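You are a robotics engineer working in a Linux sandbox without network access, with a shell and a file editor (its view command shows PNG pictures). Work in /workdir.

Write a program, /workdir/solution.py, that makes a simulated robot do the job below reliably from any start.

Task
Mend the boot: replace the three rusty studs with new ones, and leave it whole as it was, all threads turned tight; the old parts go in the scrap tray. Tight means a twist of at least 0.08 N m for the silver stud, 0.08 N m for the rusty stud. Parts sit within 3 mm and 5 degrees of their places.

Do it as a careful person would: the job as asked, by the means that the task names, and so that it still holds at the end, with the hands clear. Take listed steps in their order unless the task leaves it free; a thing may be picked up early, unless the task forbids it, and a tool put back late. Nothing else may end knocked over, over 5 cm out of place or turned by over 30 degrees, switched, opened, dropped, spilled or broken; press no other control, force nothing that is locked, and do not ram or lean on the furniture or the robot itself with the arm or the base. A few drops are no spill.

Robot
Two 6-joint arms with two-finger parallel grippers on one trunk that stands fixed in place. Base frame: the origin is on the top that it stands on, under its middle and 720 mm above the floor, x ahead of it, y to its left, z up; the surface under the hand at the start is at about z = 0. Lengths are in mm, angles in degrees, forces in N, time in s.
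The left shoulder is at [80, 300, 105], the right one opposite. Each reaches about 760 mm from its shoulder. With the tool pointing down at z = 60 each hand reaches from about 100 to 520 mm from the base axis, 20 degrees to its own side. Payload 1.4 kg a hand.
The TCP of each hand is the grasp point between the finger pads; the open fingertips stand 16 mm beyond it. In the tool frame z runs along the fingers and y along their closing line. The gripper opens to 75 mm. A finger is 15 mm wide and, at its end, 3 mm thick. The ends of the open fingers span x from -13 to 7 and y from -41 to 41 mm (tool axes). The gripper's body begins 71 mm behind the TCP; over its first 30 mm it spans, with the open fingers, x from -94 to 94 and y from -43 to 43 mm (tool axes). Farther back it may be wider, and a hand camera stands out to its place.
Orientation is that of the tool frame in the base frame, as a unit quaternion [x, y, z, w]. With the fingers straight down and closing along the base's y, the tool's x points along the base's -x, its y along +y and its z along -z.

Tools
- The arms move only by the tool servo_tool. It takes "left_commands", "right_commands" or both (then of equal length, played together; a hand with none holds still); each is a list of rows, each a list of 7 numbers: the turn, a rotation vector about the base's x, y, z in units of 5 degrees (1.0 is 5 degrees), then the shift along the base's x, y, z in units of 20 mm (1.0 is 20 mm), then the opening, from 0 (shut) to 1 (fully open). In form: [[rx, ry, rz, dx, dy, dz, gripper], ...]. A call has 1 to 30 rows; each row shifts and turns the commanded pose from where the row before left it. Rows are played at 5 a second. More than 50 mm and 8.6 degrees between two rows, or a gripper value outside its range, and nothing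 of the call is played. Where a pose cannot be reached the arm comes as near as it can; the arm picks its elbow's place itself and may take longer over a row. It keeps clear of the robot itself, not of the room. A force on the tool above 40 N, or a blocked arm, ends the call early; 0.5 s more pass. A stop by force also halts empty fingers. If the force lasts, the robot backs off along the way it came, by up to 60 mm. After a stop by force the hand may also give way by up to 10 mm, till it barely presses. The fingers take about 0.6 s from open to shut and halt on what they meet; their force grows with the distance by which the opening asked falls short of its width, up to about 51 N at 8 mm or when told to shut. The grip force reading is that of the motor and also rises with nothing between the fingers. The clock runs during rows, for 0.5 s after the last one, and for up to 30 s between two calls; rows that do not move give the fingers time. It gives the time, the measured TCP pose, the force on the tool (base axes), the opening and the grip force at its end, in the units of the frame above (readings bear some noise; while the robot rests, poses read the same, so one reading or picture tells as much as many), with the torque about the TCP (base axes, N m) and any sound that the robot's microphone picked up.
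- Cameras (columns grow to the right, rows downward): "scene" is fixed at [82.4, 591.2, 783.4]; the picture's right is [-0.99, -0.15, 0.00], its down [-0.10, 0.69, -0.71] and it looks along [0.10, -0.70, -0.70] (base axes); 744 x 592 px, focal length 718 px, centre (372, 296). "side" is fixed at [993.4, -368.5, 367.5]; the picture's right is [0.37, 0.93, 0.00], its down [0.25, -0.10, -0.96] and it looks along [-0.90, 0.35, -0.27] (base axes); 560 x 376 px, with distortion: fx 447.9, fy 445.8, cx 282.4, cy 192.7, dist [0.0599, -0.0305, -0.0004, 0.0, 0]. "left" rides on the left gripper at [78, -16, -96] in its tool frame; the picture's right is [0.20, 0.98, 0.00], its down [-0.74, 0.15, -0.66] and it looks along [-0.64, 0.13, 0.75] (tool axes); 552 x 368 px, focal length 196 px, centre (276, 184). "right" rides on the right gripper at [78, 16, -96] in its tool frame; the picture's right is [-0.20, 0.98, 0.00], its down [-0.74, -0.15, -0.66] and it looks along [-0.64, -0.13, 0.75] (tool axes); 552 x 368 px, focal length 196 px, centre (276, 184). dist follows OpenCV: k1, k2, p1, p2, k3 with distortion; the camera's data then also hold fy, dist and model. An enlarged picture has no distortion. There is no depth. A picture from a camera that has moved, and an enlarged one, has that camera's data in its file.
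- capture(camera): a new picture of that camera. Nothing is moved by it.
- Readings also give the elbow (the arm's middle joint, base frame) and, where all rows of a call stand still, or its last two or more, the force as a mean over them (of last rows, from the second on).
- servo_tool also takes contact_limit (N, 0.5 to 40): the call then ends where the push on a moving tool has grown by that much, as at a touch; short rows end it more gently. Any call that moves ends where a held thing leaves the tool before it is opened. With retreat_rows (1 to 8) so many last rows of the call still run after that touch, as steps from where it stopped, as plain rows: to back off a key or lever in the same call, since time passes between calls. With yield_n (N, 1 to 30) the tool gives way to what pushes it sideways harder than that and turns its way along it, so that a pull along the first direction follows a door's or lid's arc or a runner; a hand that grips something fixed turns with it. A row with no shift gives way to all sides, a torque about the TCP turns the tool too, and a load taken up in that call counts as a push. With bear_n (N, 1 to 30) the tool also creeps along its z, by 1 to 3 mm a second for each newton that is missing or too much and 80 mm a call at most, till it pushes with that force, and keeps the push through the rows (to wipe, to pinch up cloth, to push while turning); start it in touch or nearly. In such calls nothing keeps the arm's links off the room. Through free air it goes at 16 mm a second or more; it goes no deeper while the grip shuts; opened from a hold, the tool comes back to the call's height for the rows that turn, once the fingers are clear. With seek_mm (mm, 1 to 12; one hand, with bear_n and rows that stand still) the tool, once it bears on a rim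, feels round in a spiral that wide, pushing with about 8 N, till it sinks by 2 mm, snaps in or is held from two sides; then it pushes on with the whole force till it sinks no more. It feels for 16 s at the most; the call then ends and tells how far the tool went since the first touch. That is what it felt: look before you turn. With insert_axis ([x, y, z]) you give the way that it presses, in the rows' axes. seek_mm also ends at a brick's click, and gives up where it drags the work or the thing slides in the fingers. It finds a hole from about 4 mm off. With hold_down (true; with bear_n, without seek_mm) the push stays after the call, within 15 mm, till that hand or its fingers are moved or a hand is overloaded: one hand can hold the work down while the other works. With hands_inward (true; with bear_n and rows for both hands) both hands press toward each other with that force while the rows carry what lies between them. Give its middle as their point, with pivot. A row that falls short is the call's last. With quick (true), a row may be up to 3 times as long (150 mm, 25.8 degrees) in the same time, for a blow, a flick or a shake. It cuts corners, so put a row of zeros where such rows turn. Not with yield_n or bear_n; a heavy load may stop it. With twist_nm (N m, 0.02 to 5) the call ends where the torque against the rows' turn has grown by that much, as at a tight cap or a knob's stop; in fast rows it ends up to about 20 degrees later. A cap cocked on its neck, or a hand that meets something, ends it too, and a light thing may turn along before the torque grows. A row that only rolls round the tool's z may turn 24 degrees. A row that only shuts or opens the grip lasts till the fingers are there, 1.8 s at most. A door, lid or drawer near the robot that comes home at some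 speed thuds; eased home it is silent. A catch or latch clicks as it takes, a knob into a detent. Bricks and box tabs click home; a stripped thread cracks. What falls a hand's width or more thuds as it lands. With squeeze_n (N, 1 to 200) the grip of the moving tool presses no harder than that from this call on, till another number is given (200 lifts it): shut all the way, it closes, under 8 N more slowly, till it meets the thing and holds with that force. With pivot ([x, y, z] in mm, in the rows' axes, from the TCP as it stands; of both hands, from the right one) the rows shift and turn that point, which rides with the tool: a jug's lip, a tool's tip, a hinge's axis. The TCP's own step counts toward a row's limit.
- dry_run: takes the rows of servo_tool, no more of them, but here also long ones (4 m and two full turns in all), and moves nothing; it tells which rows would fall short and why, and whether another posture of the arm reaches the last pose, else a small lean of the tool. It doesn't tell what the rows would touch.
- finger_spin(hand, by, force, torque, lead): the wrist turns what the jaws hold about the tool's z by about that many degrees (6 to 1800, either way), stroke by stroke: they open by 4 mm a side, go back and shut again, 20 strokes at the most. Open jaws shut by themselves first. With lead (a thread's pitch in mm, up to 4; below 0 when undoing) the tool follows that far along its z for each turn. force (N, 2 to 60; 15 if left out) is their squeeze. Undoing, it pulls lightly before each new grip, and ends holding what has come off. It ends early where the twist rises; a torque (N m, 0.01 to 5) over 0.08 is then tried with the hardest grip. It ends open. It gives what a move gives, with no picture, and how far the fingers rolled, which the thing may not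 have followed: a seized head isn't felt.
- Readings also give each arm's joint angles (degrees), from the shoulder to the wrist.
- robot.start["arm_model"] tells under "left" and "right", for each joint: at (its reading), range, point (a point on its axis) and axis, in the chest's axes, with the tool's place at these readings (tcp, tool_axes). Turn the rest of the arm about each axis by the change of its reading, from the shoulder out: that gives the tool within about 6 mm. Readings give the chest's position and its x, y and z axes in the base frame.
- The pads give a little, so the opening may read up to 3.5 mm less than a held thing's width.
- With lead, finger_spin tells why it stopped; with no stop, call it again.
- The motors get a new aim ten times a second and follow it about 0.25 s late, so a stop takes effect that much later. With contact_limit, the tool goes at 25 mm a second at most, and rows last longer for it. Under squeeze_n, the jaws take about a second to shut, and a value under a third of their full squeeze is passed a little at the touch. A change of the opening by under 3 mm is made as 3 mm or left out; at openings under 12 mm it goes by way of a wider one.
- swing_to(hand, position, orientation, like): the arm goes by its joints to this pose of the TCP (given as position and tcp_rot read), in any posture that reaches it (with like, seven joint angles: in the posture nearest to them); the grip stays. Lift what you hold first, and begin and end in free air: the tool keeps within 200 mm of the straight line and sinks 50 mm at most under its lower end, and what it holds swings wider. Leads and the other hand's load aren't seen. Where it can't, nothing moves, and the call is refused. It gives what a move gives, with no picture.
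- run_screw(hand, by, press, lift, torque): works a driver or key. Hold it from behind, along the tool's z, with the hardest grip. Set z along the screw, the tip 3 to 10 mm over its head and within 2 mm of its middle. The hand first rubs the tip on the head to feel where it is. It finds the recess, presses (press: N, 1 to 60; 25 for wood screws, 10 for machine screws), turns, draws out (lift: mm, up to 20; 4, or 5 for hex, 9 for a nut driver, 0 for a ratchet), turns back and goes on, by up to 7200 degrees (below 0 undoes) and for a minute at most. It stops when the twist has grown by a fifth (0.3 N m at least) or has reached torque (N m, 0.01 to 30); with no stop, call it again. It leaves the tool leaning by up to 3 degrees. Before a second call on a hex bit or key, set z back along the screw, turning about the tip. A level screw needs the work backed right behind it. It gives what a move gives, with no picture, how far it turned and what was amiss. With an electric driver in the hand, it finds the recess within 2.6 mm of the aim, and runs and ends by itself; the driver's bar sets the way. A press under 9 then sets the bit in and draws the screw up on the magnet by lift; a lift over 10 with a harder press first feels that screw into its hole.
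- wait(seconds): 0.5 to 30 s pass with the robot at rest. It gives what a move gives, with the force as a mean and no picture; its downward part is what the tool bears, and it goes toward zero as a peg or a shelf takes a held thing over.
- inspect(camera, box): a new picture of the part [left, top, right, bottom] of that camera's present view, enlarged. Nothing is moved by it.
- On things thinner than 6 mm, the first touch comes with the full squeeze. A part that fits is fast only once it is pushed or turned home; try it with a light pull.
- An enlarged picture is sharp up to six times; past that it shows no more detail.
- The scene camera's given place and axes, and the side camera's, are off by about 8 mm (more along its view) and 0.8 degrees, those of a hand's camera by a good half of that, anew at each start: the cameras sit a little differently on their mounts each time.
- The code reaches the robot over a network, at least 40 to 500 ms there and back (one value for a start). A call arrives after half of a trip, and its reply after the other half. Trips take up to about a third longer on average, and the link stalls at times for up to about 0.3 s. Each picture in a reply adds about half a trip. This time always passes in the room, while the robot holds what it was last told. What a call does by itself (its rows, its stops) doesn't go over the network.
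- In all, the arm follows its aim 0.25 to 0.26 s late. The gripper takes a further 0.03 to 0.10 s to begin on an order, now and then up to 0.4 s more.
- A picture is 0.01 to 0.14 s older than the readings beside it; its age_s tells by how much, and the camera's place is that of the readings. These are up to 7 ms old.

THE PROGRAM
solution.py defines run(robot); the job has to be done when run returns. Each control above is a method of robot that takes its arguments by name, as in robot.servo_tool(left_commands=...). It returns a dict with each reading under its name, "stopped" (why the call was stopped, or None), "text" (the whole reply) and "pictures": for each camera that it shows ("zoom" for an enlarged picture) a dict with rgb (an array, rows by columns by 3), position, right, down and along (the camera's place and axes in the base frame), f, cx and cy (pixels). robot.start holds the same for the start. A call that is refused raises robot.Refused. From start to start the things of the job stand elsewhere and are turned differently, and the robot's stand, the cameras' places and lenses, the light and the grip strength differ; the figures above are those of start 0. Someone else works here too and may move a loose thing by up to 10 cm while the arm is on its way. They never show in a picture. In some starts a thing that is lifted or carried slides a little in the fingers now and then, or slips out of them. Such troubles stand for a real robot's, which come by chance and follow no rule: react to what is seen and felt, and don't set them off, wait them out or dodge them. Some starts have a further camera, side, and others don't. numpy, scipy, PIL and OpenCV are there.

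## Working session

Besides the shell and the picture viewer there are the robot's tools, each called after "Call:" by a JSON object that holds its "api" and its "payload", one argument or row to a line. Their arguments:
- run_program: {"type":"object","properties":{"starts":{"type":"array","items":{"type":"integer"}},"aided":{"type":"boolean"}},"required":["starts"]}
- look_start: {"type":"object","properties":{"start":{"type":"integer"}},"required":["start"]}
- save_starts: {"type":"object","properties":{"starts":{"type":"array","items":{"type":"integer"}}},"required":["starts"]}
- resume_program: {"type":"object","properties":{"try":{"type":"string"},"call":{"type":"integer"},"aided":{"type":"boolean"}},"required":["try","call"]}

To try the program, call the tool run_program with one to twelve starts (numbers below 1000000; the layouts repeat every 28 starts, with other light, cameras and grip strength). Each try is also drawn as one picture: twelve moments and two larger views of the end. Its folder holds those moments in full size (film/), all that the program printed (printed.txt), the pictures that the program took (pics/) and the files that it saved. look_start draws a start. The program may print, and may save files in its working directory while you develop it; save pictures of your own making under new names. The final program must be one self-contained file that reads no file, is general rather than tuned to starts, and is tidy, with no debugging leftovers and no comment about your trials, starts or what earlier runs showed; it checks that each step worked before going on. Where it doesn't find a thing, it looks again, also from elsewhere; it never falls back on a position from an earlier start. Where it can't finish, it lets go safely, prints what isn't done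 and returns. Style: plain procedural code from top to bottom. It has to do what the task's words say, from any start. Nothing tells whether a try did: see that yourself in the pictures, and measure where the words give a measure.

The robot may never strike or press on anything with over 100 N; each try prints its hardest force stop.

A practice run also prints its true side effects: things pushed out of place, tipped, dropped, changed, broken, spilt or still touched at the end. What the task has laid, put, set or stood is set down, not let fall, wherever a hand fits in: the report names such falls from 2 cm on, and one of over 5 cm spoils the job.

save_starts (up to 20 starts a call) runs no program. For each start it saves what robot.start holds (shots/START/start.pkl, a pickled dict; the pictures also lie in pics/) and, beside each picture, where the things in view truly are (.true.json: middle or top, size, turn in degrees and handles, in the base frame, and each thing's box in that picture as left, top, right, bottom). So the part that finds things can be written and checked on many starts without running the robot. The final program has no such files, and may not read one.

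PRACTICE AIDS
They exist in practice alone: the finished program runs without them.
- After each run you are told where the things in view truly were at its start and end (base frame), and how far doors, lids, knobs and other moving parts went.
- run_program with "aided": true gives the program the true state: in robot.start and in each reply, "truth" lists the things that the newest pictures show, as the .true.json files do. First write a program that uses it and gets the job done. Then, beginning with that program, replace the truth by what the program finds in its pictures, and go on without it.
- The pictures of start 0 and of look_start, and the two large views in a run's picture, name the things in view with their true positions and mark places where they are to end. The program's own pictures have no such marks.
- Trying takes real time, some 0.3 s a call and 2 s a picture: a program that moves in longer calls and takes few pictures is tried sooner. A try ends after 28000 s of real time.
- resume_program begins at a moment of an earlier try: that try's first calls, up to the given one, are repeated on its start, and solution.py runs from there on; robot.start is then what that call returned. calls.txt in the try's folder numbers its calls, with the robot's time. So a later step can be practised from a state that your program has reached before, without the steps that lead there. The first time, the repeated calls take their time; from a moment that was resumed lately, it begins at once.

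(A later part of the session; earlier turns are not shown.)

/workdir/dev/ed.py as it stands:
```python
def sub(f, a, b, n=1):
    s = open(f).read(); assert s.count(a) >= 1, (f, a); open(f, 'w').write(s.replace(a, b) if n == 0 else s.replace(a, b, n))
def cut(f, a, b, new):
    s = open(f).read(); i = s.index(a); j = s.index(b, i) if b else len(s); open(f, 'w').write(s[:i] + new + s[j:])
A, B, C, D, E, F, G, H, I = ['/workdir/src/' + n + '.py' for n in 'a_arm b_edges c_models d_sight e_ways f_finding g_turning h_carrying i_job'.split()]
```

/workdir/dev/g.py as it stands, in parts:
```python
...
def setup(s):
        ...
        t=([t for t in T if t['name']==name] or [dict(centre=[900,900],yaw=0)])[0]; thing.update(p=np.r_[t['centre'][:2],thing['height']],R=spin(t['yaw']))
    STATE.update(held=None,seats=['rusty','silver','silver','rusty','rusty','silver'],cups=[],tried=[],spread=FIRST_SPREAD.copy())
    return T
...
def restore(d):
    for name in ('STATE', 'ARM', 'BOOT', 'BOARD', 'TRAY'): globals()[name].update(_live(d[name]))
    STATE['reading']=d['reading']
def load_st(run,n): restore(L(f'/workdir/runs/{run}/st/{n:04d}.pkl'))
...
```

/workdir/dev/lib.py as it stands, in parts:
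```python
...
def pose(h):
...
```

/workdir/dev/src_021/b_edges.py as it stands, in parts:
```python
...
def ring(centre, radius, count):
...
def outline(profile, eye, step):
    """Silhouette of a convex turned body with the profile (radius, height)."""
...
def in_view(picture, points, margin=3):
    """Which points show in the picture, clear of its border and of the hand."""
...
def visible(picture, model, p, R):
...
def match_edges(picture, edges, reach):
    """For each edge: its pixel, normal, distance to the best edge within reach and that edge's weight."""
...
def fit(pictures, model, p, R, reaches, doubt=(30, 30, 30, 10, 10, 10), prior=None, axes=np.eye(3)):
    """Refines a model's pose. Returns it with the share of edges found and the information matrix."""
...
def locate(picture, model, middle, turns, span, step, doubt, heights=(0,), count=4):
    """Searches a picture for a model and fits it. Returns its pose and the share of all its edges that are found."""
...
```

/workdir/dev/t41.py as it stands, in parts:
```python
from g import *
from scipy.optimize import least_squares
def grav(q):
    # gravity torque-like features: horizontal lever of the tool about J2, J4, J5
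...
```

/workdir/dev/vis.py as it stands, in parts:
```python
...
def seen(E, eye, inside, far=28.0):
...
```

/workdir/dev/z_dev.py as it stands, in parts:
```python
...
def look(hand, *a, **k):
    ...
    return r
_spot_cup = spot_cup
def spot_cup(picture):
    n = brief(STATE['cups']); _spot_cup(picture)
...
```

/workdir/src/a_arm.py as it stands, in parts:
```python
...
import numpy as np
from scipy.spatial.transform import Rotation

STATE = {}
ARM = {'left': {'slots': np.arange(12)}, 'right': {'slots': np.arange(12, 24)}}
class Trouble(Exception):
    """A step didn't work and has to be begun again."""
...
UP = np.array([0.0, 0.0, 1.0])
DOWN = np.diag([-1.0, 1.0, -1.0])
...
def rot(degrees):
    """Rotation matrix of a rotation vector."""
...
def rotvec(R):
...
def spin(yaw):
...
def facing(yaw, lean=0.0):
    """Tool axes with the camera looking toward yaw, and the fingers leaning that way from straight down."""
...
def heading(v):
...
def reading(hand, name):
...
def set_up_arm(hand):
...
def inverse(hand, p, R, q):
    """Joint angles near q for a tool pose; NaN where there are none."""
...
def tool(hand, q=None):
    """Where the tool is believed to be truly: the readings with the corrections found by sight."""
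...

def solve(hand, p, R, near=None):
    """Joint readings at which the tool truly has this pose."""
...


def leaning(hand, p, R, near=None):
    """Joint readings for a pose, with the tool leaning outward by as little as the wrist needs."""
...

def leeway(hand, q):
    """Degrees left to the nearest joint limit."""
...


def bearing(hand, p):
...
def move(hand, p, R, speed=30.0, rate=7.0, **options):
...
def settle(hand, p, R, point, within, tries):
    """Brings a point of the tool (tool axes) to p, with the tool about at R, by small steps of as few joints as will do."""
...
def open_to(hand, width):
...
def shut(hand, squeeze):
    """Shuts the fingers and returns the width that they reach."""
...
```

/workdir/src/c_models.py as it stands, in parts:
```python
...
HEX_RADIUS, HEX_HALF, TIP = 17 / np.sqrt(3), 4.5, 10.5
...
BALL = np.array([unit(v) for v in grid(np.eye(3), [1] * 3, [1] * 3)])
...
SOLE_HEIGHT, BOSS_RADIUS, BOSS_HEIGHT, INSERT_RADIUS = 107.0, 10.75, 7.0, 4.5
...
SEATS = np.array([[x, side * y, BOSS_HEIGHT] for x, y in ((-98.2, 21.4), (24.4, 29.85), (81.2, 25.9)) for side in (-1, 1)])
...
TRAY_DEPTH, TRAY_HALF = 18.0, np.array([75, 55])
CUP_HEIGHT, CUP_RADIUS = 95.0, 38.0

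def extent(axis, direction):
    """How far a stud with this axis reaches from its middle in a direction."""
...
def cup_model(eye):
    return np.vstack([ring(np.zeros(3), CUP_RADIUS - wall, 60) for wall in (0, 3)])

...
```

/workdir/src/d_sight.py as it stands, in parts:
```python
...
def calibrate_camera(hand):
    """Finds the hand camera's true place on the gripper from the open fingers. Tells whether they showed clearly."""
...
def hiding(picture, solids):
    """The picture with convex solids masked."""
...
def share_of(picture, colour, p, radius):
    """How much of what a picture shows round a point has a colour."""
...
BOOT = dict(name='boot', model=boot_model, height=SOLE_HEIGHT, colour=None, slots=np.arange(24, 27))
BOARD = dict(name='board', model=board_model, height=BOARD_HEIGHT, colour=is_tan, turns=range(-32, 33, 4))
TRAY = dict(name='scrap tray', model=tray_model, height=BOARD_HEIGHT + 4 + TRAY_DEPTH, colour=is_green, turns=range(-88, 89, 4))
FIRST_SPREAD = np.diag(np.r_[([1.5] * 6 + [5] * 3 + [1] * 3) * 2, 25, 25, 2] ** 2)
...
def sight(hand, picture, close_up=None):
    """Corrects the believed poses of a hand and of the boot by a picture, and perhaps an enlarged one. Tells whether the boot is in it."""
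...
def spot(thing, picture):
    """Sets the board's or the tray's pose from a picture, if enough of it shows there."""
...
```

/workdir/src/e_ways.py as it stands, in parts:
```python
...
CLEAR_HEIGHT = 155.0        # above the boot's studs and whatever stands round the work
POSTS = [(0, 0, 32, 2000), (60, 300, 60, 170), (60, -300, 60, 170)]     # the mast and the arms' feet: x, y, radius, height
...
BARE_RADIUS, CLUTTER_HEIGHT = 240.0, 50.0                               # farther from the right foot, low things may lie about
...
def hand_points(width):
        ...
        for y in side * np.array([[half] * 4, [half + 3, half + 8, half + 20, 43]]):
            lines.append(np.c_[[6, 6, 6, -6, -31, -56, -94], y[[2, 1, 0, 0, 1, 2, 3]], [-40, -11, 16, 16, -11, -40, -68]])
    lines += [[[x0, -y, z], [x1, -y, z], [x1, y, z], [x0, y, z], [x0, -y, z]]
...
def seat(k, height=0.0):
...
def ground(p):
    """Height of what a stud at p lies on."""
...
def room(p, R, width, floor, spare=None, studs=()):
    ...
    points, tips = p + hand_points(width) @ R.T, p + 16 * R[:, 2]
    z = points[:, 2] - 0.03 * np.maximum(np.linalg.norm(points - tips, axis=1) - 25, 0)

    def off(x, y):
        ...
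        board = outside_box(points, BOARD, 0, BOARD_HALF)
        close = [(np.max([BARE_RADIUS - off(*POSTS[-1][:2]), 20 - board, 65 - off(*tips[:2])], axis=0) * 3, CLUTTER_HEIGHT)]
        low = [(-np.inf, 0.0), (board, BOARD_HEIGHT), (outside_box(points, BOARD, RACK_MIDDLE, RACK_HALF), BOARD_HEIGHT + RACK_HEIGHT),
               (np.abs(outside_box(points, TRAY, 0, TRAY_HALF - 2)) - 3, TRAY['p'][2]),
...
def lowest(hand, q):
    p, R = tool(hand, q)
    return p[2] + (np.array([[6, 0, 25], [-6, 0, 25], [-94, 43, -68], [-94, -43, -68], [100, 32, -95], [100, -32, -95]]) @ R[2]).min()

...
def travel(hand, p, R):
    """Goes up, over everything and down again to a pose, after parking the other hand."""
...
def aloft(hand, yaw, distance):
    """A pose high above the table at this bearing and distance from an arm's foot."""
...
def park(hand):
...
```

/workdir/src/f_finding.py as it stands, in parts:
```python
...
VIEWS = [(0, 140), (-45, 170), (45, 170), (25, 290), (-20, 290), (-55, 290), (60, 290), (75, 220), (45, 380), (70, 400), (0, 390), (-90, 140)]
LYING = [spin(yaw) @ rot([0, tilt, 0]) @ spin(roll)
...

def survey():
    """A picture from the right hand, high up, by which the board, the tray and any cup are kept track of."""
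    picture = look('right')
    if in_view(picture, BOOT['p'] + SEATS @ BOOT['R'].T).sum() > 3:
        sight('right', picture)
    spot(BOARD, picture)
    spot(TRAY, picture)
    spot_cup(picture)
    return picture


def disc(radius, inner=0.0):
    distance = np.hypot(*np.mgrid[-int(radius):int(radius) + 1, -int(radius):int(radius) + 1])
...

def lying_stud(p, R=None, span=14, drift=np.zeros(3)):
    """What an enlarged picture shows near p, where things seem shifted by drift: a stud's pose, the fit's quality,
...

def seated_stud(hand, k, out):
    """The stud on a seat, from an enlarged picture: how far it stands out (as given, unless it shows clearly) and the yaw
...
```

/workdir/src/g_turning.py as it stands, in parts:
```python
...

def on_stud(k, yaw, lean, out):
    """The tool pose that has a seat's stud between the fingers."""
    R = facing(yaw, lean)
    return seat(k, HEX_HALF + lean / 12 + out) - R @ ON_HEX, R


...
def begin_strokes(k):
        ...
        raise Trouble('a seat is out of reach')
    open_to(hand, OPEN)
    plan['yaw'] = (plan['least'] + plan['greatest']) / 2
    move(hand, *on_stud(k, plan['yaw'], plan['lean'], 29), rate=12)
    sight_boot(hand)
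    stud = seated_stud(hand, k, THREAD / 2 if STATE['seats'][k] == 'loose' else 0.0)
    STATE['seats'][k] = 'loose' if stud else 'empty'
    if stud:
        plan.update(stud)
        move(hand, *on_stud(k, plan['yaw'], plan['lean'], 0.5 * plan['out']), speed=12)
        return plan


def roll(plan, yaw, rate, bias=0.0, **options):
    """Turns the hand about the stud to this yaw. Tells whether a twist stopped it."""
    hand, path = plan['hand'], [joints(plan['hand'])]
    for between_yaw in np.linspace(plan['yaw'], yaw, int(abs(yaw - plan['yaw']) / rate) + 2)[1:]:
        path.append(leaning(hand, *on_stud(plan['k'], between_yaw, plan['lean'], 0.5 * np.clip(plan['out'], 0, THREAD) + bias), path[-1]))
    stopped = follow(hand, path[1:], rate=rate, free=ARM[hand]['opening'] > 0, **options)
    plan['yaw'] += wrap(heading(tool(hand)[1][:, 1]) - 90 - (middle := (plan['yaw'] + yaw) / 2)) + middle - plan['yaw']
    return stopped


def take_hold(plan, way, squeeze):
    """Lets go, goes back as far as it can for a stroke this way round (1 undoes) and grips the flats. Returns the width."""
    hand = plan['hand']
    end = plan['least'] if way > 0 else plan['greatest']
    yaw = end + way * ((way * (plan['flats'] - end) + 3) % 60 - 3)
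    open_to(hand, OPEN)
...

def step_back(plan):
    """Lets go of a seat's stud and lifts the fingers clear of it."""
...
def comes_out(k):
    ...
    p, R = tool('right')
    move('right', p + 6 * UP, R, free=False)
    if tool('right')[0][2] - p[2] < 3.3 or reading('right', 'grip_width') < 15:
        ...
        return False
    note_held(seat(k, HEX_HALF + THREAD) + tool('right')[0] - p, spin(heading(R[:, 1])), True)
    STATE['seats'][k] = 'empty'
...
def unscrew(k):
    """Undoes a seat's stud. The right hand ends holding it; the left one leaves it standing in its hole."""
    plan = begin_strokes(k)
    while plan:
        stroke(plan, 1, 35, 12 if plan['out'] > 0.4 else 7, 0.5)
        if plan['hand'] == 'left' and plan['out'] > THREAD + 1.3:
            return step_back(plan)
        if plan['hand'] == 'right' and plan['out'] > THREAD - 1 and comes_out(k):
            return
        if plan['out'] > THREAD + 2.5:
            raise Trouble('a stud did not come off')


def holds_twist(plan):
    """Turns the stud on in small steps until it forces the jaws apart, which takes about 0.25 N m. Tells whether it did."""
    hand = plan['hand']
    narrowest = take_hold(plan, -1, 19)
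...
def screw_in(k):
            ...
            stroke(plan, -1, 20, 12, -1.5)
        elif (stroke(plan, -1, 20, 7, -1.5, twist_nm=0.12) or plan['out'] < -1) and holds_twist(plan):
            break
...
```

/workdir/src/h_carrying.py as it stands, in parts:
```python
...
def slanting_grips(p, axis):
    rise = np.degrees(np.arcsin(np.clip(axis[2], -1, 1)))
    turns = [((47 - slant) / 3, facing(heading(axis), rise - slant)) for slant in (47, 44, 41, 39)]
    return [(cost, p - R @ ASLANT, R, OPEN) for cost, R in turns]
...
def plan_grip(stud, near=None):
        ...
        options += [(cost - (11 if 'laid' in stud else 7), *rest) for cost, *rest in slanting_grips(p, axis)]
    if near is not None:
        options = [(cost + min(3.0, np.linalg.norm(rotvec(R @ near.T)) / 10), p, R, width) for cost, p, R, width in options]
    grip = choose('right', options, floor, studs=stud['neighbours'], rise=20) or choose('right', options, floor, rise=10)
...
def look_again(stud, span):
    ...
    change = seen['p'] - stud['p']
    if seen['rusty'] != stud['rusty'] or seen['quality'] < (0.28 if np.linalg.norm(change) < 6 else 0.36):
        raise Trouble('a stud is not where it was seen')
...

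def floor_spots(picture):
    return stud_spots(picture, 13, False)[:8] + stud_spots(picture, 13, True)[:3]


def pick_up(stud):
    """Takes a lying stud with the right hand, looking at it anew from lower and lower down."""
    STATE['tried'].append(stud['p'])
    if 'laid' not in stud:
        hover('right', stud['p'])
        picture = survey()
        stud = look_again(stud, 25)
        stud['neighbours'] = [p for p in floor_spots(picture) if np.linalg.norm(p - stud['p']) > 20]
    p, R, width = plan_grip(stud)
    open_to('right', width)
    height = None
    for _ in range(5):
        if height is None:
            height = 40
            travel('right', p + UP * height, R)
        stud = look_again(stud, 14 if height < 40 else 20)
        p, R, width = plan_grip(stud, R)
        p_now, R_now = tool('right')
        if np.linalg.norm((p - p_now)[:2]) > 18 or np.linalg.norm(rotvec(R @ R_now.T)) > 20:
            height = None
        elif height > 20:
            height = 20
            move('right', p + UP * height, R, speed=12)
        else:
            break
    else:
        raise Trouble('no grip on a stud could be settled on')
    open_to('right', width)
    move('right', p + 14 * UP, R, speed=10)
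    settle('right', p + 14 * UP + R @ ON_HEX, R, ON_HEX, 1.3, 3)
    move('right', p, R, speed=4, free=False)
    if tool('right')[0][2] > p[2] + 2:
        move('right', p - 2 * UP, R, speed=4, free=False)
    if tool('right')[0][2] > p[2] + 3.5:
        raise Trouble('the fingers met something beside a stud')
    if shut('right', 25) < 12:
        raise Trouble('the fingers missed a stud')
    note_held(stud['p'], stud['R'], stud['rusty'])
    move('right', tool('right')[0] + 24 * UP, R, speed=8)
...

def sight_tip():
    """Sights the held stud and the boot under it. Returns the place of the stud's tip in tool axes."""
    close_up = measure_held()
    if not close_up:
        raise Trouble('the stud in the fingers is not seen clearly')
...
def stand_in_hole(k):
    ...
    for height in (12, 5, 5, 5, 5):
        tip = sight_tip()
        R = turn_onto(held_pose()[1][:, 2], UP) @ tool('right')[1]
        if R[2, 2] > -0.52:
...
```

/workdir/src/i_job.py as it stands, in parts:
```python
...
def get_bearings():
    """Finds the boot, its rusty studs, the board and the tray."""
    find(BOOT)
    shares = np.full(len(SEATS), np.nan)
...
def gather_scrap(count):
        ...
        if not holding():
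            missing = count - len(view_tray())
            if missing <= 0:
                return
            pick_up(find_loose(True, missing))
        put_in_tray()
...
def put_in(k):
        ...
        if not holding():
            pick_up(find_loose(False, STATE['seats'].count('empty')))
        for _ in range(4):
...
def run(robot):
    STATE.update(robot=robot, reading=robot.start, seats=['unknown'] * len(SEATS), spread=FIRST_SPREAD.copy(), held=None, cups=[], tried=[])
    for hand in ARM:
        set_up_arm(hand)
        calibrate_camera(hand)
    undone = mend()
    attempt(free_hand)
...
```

```bash
cd /workdir; cp -r src dev/src_024
cat > dev/p1.py <<'E'
from ed import *
# ---- arm
sub(A,'from scipy.spatial.transform import Rotation','from scipy.optimize import least_squares\nfrom scipy.spatial.transform import Rotation')
cut(A,'def solve(hand','def leeway(','''def posture(hand, p, R):
    """Rough joint angles for a tool pose."""
    turn = bearing(hand, p + R @ [-44, 0, -170])
    pitch, swing, roll = Rotation.from_matrix(spin(-turn) @ R @ DOWN).as_euler('YXZ', degrees=True)
    mirror = ARM[hand]['model']['axis'][0][2]
    return np.array([mirror * turn, 10, 105, 65 + pitch, 90 - mirror * swing, -mirror * roll])


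def solve(hand, p, R, near=None):
    """Joint readings at which the tool truly has this pose."""
    arm = ARM[hand]
    near = posture(hand, p, R) if near is None else near
    return inverse(hand, p - arm['shift'], arm['twist'].T @ R, near + arm['offsets']) - arm['offsets']


def reaching(hand, p, R, near=None):
    """Joint readings for a pose. Where the joints' limits forbid it, the tool turns away by as little as will do."""
    def misfit(q):
        p_now, R_now = tool(hand, q)
        return np.r_[p_now - p, 0.1 * rotvec(R_now @ R.T)]

    near = posture(hand, p, R) if near is None else near
    exact, limits = solve(hand, p, R, near), (ARM[hand]['limits'] + [0.5, -0.5]).T
    if leeway(hand, exact) > 0.5:
        return exact
    nearest = least_squares(misfit, np.clip(near, *limits), bounds=limits, method='dogbox', x_scale=10.0, ftol=1e-5, xtol=1e-5)
    if np.linalg.norm(nearest.fun[:3]) > 15:
        raise Trouble('a place is out of reach')
    return nearest.x


''')
for f in (A,E,G): sub(f,'leaning(hand,','reaching(hand,',0)
sub(E,"reaching(hand, p + UP * (CLEAR_HEIGHT - lowest(hand, q)), R)","reaching(hand, p + UP * (CLEAR_HEIGHT - lowest(hand, q)), R, q)")
# ---- hand shape
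sub(E,"lines.append(np.c_[[6, 6, 6, -6, -31, -56, -94], y[[2, 1, 0, 0, 1, 2, 3]], [-40, -11, 16, 16, -11, -40, -68]])",
      "lines.append(np.c_[[6, 6, 6, -6, -31, -56, -94, -94], y[[2, 1, 0, 0, 1, 2, 2, 3]], [-40, -11, 16, 16, -11, -30, -57, -68]])")
sub(E,"0.03 * np.maximum","0.045 * np.maximum")
sub(E,"[-94, 43, -68], [-94, -43, -68]","[-94, 43, -57], [-94, -43, -57]")
sub(E,"""        close = [(np.max([BARE_RADIUS - off(*POSTS[-1][:2]), 20 - board, 65 - off(*tips[:2])], axis=0) * 3, CLUTTER_HEIGHT)]
""","""        known = np.max([BARE_RADIUS - off(*POSTS[-1][:2]), 20 - board, 65 - off(*tips[:2])], axis=0) * 3
        close = [(known, CLUTTER_HEIGHT), (np.maximum(known, 8), CUP_HEIGHT)]
""")
# ---- cup
sub(C,"CUP_HEIGHT, CUP_RADIUS = 95.0, 38.0","CUP_HEIGHT, CUP_RADIUS, CUP_FOOT = 95.0, 38.0, 32.0")
sub(C,"np.vstack([ring(np.zeros(3), CUP_RADIUS - wall, 60) for wall in (0, 3)])","np.vstack([ring(np.zeros(3), CUP_RADIUS, 60), outline(np.array([[CUP_FOOT, -CUP_HEIGHT], [CUP_RADIUS, 0]]), eye, 4)])")
cut(D,'def spot_cup(',None,'''def spot_cups(picture):
    """Notes a cup that a picture shows near the board or near the right hand."""
    for middle in (BOARD['p'], tool('right')[0]):
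        p, _, quality = locate(picture, cup_model, np.r_[middle[:2], CUP_HEIGHT], [np.eye(3)], 260, 2.5, (20, 20, 6, 2, 2, 1), (-14, -7, 0, 7, 14))
        if quality > 0.55:
            STATE['cups'] = [cup for cup in STATE['cups'] if np.linalg.norm(cup - p) > 2 * CUP_RADIUS] + [p]
''')
# ---- finding studs
cut(F,'def survey(','def disc(','''def survey():
    """A picture from the right hand, high up, by which the boot, the board, the tray and any cup are kept track of."""
    picture = look('right')
    picture['has boot'] = in_view(picture, BOOT['p'] + SEATS @ BOOT['R'].T).sum() > 3 and sight('right', picture)
    spot(BOARD, picture)
    spot(TRAY, picture)
    spot_cups(picture)
    return picture


''')
cut(F,'def lying_stud(','def seated_stud(','''def floor_spots(picture):
    return stud_spots(picture, 13, False)[:8] + stud_spots(picture, 13, True)[:3]


def judge_stud(picture, p, R):
    """Two shares of a stud's edges that are found: of those on its dome and shank, which tell its ends apart, and of
    those in the direction with fewest, which tell it from things of parallel lines."""
    edges = visible(picture, stud_model, p, R)
    if len(edges) < 8:
        return 0.0, 0.0
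    _, normals, distance, weight = match_edges(picture, edges, 3)
    found = weight * np.exp(-0.5 * (distance / 0.8) ** 2)
    ends = np.abs((edges[:, :3] - p) @ R[:, 2]) > HEX_HALF + 0.6
    return found[ends].sum() / max(1, ends.sum()), 2 * np.linalg.eigvalsh((normals.T * found) @ normals / len(edges))[0]


def lying_stud(p, R=None, span=14, drift=np.zeros(3)):
    """What an enlarged picture shows near p, where things seem shifted by drift: a stud's pose, the fit's quality,
    its seeming height over its ground and its kind."""
    picture = look('right', p, np.clip(np.linalg.norm(p - tool('right')[0]) / 40 + 2.5, 3, 6))
    picture = hiding(picture, [seat(k, 8) + 13 * BALL for k, state in enumerate(STATE['seats']) if state != 'empty'])
    middle, best = np.r_[p[:2], ground(p - drift) + LYING_HEIGHT + drift[2]], dict(p=p, quality=0.0, rusty=None)
    doubt = (10, 10, 5, 15, 15, 15)
    for turns, height in ([] if R is None else [([R], 0)]) + [(LYING, 0), (ON_END, 3), (LYING, -8), (LYING, 8)]:
        if best['quality'] < 0.48 and (height == 0 or best['quality'] > 0.15):
            p, R, quality = locate(picture, stud_model, middle, turns, span, 0.5, doubt, (height,), 8)
            flipped = fit([picture], stud_model, p, R @ rot([180, 0, 0]), [4, 3, 2, 2], doubt)
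            if flipped[2] > quality - 0.05:
                p, R = max((p, R), flipped[:2], key=lambda pose: judge_stud(picture, *pose))
            high = p[2] - extent(R[:, 2], -UP) - ground(p - drift)
            quality = min(quality, 1.3 * judge_stud(picture, p, R)[1]) - 0.01 * max(0.0, abs(high - drift[2]) - 7)
            if quality > best['quality']:
                best = dict(p=p, R=R, quality=quality, high=high, rusty=share_of(picture, is_rust, p, 5) > 0.3)
    return best


def is_kind(stud, rusty, quality=0.35):
    return stud['rusty'] == rusty and stud['quality'] > quality


def find_loose(rusty):
    """A loose stud of a kind, looked for from place to place and then seen from straight above, with what lies round it."""
    mistaken = []
    for place in VIEWS:
        while True:
            travel('right', *aloft('right', *place))
            picture = survey()
            spots = stud_spots(picture, 13, rusty)[:8] + stud_spots(picture, SOLE_HEIGHT + LYING_HEIGHT, rusty)[:2 * picture['has boot']]
            studs = (lying_stud(p) for p in spots if all(np.linalg.norm(p - other) > 25 for other in mistaken))
            stud = next((stud for stud in studs if is_kind(stud, rusty)), None)
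            if not stud or len(mistaken) > 10:
                break
            mistaken.append(stud['p'])
            hover('right', stud['p'])
            picture = survey()
            stud = lying_stud(stud['p'], stud['R'], 25)
            if is_kind(stud, rusty):
                neighbours = [p for p in floor_spots(picture) if np.linalg.norm(p - stud['p']) > 20]
                return dict(stud, drift=np.clip(stud['high'], -12, 12) * UP, neighbours=neighbours)
    raise Trouble(f"no loose {'rusty' if rusty else 'new'} stud is to be seen")


''')
# ---- turning
sub(G,'''def on_stud(k, yaw, lean, out):
    """The tool pose that has a seat's stud between the fingers."""
    R = facing(yaw, lean)
    return seat(k, HEX_HALF + lean / 12 + out) - R @ ON_HEX, R
''','''def on_stud(k, yaw, lean, height):
    """The tool pose that has a seat's stud between the fingers, so much higher than with their tips just over the boss."""
    R = facing(yaw, lean)
    return seat(k, HEX_HALF + lean / 12 + height) - R @ ON_HEX, R


def on_flats(plan, yaw, bias=0.0):
    """The tool pose for a stroke: high enough that the thread can't draw the fingertips down on the boss."""
    return on_stud(plan['k'], yaw, plan['lean'], 1.6 + 0.25 * np.clip(plan['out'], 0, THREAD) + bias)
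''')
sub(G,"move(hand, *on_stud(k, plan['yaw'], plan['lean'], 0.5 * plan['out']), speed=12)","move(hand, *on_flats(plan, plan['yaw']), speed=12)")
sub(G,"*on_stud(plan['k'], between_yaw, plan['lean'], 0.5 * np.clip(plan['out'], 0, THREAD) + bias), path[-1])","*on_flats(plan, between_yaw, bias), path[-1])")
cut(G,"    open_to(hand, OPEN)\n    roll(plan, yaw, 20)","def step_back(","""    open_to(hand, OPEN)
    roll(plan, yaw, 20)
    sight_boot(hand)
    for lift in (0, 0.8, 1.6):
        p, R = on_flats(plan, yaw, lift)
        settle(hand, p + R @ ON_HEX, R, ON_HEX, 1.3, 2)
        width = shut(hand, squeeze)
        if 14 < width < 19 and (plan['out'] > 1.5 or tool(hand)[0][2] > p[2] - lift - 1.5):
            return width
        open_to(hand, OPEN)
    raise Trouble('the fingers missed the flats of the stud')


def stroke(plan, way, squeeze, rate, bias, **options):
    \"\"\"Grips the stud and turns it as far as the hand goes. Tells whether a twist stopped it.\"\"\"
    width = take_hold(plan, way, squeeze)
    start = plan['yaw']
    stopped = roll(plan, plan['greatest'] if way > 0 else plan['least'], rate, bias, **options)
    plan['out'] += (plan['yaw'] - start) / 360
    plan['flats'] = plan['yaw'] + (30 if min(width, reading(plan['hand'], 'grip_width')) > 17.6 else 0)
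    p, R = tool(plan['hand'])
    if np.linalg.norm((p + R @ ON_HEX - seat(plan['k']))[:2]) > 6:
        raise Trouble('the boot has shifted')
    return stopped


""")
cut(G,"    move('right', p + 6 * UP, R, free=False)","    note_held(","""    for pull, least in ((6, 1.6), (12, 5.5)):
        move('right', p + pull * UP, R, free=False)
        if tool('right')[0][2] - p[2] < least or reading('right', 'grip_width') < 15:
            move('right', p, R, free=False)
            return False
""")
cut(G,"    plan = begin_strokes(k)\n    while plan:","def holds_twist(","""    plan = begin_strokes(k)
    if plan and plan['hand'] == 'right' and plan['out'] > THREAD - 1:
        take_hold(plan, 1, 35)
    while plan:
        if plan['hand'] == 'left' and plan['out'] > THREAD + 1.3:
            return step_back(plan)
        if plan['hand'] == 'right' and plan['out'] > THREAD - 1 and comes_out(k):
            return
        if plan['out'] > THREAD + 2.5:
            raise Trouble('a stud did not come off')
        stroke(plan, 1, 35, 12 if plan['out'] > 0.4 else 7, 0.5)


""")
sub(G,"stroke(plan, -1, 20, 7, -1.5, twist_nm=0.12)","stroke(plan, -1, 20, 7, -0.5, twist_nm=0.12)")
# ---- carrying
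sub(H,'''    rise = np.degrees(np.arcsin(np.clip(axis[2], -1, 1)))
    turns = [((47 - slant) / 3, facing(heading(axis), rise - slant)) for slant in (47, 44, 41, 39)]''','''    rise = np.degrees(np.arcsin(np.clip(axis[2], -1, 1))) if abs(axis[2]) > 0.15 else 0.0
    turns = [((46 - slant) / 3, facing(heading(axis), rise - slant)) for slant in (46, 44, 42, 40, 38, 36.5)]''')
sub(H,'''    if near is not None:
''','''    for place, failed in STATE['failed grips']:
        if np.linalg.norm(place - stud['p']) < 15:
            options = [(cost + max(0.0, 20 - np.linalg.norm(rotvec(R @ failed.T)) / 2), p, R, width) for cost, p, R, width in options]
    if near is not None:
''')
sub(H,"    if seen['rusty'] != stud['rusty'] or seen['quality'] < (0.28 if np.linalg.norm(change) < 6 else 0.36):","    if not is_kind(seen, stud['rusty'], 0.26 if np.linalg.norm(change) < 6 else 0.35):")
cut(H,"def floor_spots(","def pick_up(","")
cut(H,"    STATE['tried'].append(stud['p'])","    p, R, width = plan_grip(stud)\n","")
cut(H,"    if tool('right')[0][2] > p[2] + 3.5:","    note_held(stud['p']","""    if tool('right')[0][2] > p[2] + 3.5 or shut('right', 25) < 12:
        STATE['failed grips'].append((stud['p'], R))
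        raise Trouble('the fingers did not get round a stud')
""")
sub(H,'''def sight_tip():
    """Sights the held stud and the boot under it. Returns the place of the stud's tip in tool axes."""
    close_up = measure_held()
    if not close_up:''','''def sight_tip(clearly=True):
    """Sights the held stud and the boot under it. Returns the place of the stud's tip in tool axes."""
    close_up = measure_held()
    if clearly and not close_up:''')
sub(H,"""        tip = sight_tip()
        error = tool""","""        tip = sight_tip(clearly=False)
        error = tool""")
# ---- job
sub(I,"""            missing = count - len(view_tray())
            if missing <= 0:
                return
            pick_up(find_loose(True, missing))""","""            if len(view_tray()) >= count:
                return
            pick_up(find_loose(rusty=True))""")
sub(I,"pick_up(find_loose(False, STATE['seats'].count('empty')))","pick_up(find_loose(rusty=False))")
sub(I,"""    STATE.update(robot=robot, reading=robot.start, seats=['unknown'] * len(SEATS), spread=FIRST_SPREAD.copy(), held=None, cups=[], tried=[])
    for hand in ARM:
        set_up_arm(hand)
        calibrate_camera(hand)
""","""    STATE.update({'robot': robot, 'reading': robot.start, 'seats': ['unknown'] * len(SEATS), 'spread': FIRST_SPREAD.copy(),
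                  'held': None, 'cups': [], 'failed grips': []})
    for hand in ARM:
        set_up_arm(hand)
""")
sub(I,'''    """Finds the boot, its rusty studs, the board and the tray."""
''','''    """Finds the hand cameras' places, the boot, its rusty studs, the board and the tray."""
    for hand in ARM:
        if not calibrate_camera(hand):
            park(hand)
            calibrate_camera(hand)
''')
E
cd dev; python3 p1.py; sed -i "s/_spot_cup = spot_cup/_spot_cup = spot_cups/; s/^def spot_cup(/def spot_cups(/" z_dev.py; sed -i "s/cups=\[\],tried=\[\],/cups=[],**{'failed grips':[]},/" g.py; sed -i "s/^    STATE\['reading'\]=d\['reading'\]/    STATE['reading']=d['reading']; STATE.setdefault('failed grips',[])/" g.py; grep -h calibrate ../runs/02*/log.txt | awk '{print $NF}' | sort | uniq -c; cat t32.py
```

```text
      1 0.80
      1 0.82
      1 0.83
      1 0.84
      1 0.85
      1 0.88
     23 True
      9 cpu2
from g import *
G=plan_grip.__globals__
for s in range(int(sys.argv[1]),28,int(sys.argv[2])):
    T=setup(s); t0=time.time(); out=[]
    if s in (25,26): BOARD.update(p=np.array([345,-478 if s==25 else -430,8.]),R=spin(-90)); TRAY.update(p=BOARD['p']+[40,0,22],R=spin(-90))
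    STATE['cups']=[np.r_[t['centre'][:2],95.] for t in T if 'cup' in t['name']]
    loose=[t for t in T if t['name']=='silver stud' and t['centre'][2]<60]
    STATE['seats']=['empty','silver','silver','empty','empty','silver']
    G['in_view']=lambda *a: True
    for t in loose:
        R=spin(t['yaw'])@rot([0,t['tilt'],0]); nb=[np.array(u['centre'],float) for u in loose if u is not t]
        p=np.array(t['centre'],float)-1.8*R[:,2]; p[2]=ground(p)+extent(R[:,2],-UP)
        st=dict(p=p,R=R,rusty=False,drift=np.zeros(3),neighbours=nb); o=f"t{t['tilt']:.0f}"
        try:
            for i in range(4):
                p,Rg,w=plan_grip(st); lean=np.degrees(np.arccos(np.clip(-Rg[2,2],-1,1))); STATE['held']=(centred((st['p']-p)@Rg,Rg.T@st['R']),Rg.T@st['R'])
                o+=f" L{lean:.0f}a{heading(STATE['held'][1][:,2]):.0f}"
                ok=[plan_standing(k) is not None for k in (0,3,4)]
                if any(ok): o+=' '+''.join('Y' if v else '-' for v in ok); break
                p2,R2=plan_laying(stations(None,nb),nb); h=STATE['held']; Rs=R2@h[1]; Rs=turn_onto(Rs[:,2],Rs[:,2]*[1,1,0])@Rs; p=p2+R2@h[0]; p[2]=ground(p)+8.5
                st=dict(p=p,R=Rs,rusty=False,drift=np.zeros(3),neighbours=nb,laid=True); o+=f" >{np.round(p).astype(int).tolist()}".replace(', ',',')
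        except Trouble as e: o+=str(e)
        out.append(o)
    print(s,' | '.join(out),round(time.time()-t0),flush=True)
```

```bash
cd /workdir; wc -l src/*.py; ls dev | head -100
```

```text
  274 src/a_arm.py
  197 src/b_edges.py
  100 src/c_models.py
  191 src/d_sight.py
  130 src/e_ways.py
  211 src/f_finding.py
  163 src/g_turning.py
  283 src/h_carrying.py
  116 src/i_job.py
 1665 total
b.sh
ctl.py
cuppics.pkl
e1.py
e10.py
e11.py
e12.py
e13.py
e14.py
e15.py
e16.py
e17.py
e18.py
e2.py
e3.py
e4.py
e5.py
e6.py
e7.py
e8.py
e9.py
ed.py
flip.pkl
g.py
h.py
l.sh
lg.sh
lib.py
lying.pkl
mk.sh
old_x_exp.py
old_z_dev.py
p1.py
sep.pkl
sheet.py
sight_021_start1.pkl
sight_021_start12.pkl
sight_021_start2.pkl
sight_021_start23.pkl
sight_021_start3.pkl
sight_021_start8.pkl
src_020
src_021
src_024
t1.py
t10.py
t11.py
t12.py
t13.py
t14.py
t15.py
t16.py
t17.py
t18.py
t19.py
t2.py
t20.py
t21.py
t22.py
t23.py
t24.py
t25.py
t26.py
t27.py
t28.py
t29.py
t3.py
t30.py
t31.py
t32.py
t4.py
t40.py
t41.py
t42.py
t43.py
t44.py
t45.py
t46.py
t47.py
t48.py
t49.py
t5.py
t50.py
t51.py
t52.py
t53.py
t54.py
t55.py
t56.py
t6.py
t7.py
t8.py
t9.py
tr.sh
tz.py
v.py
vis.py
z_dev.py
```

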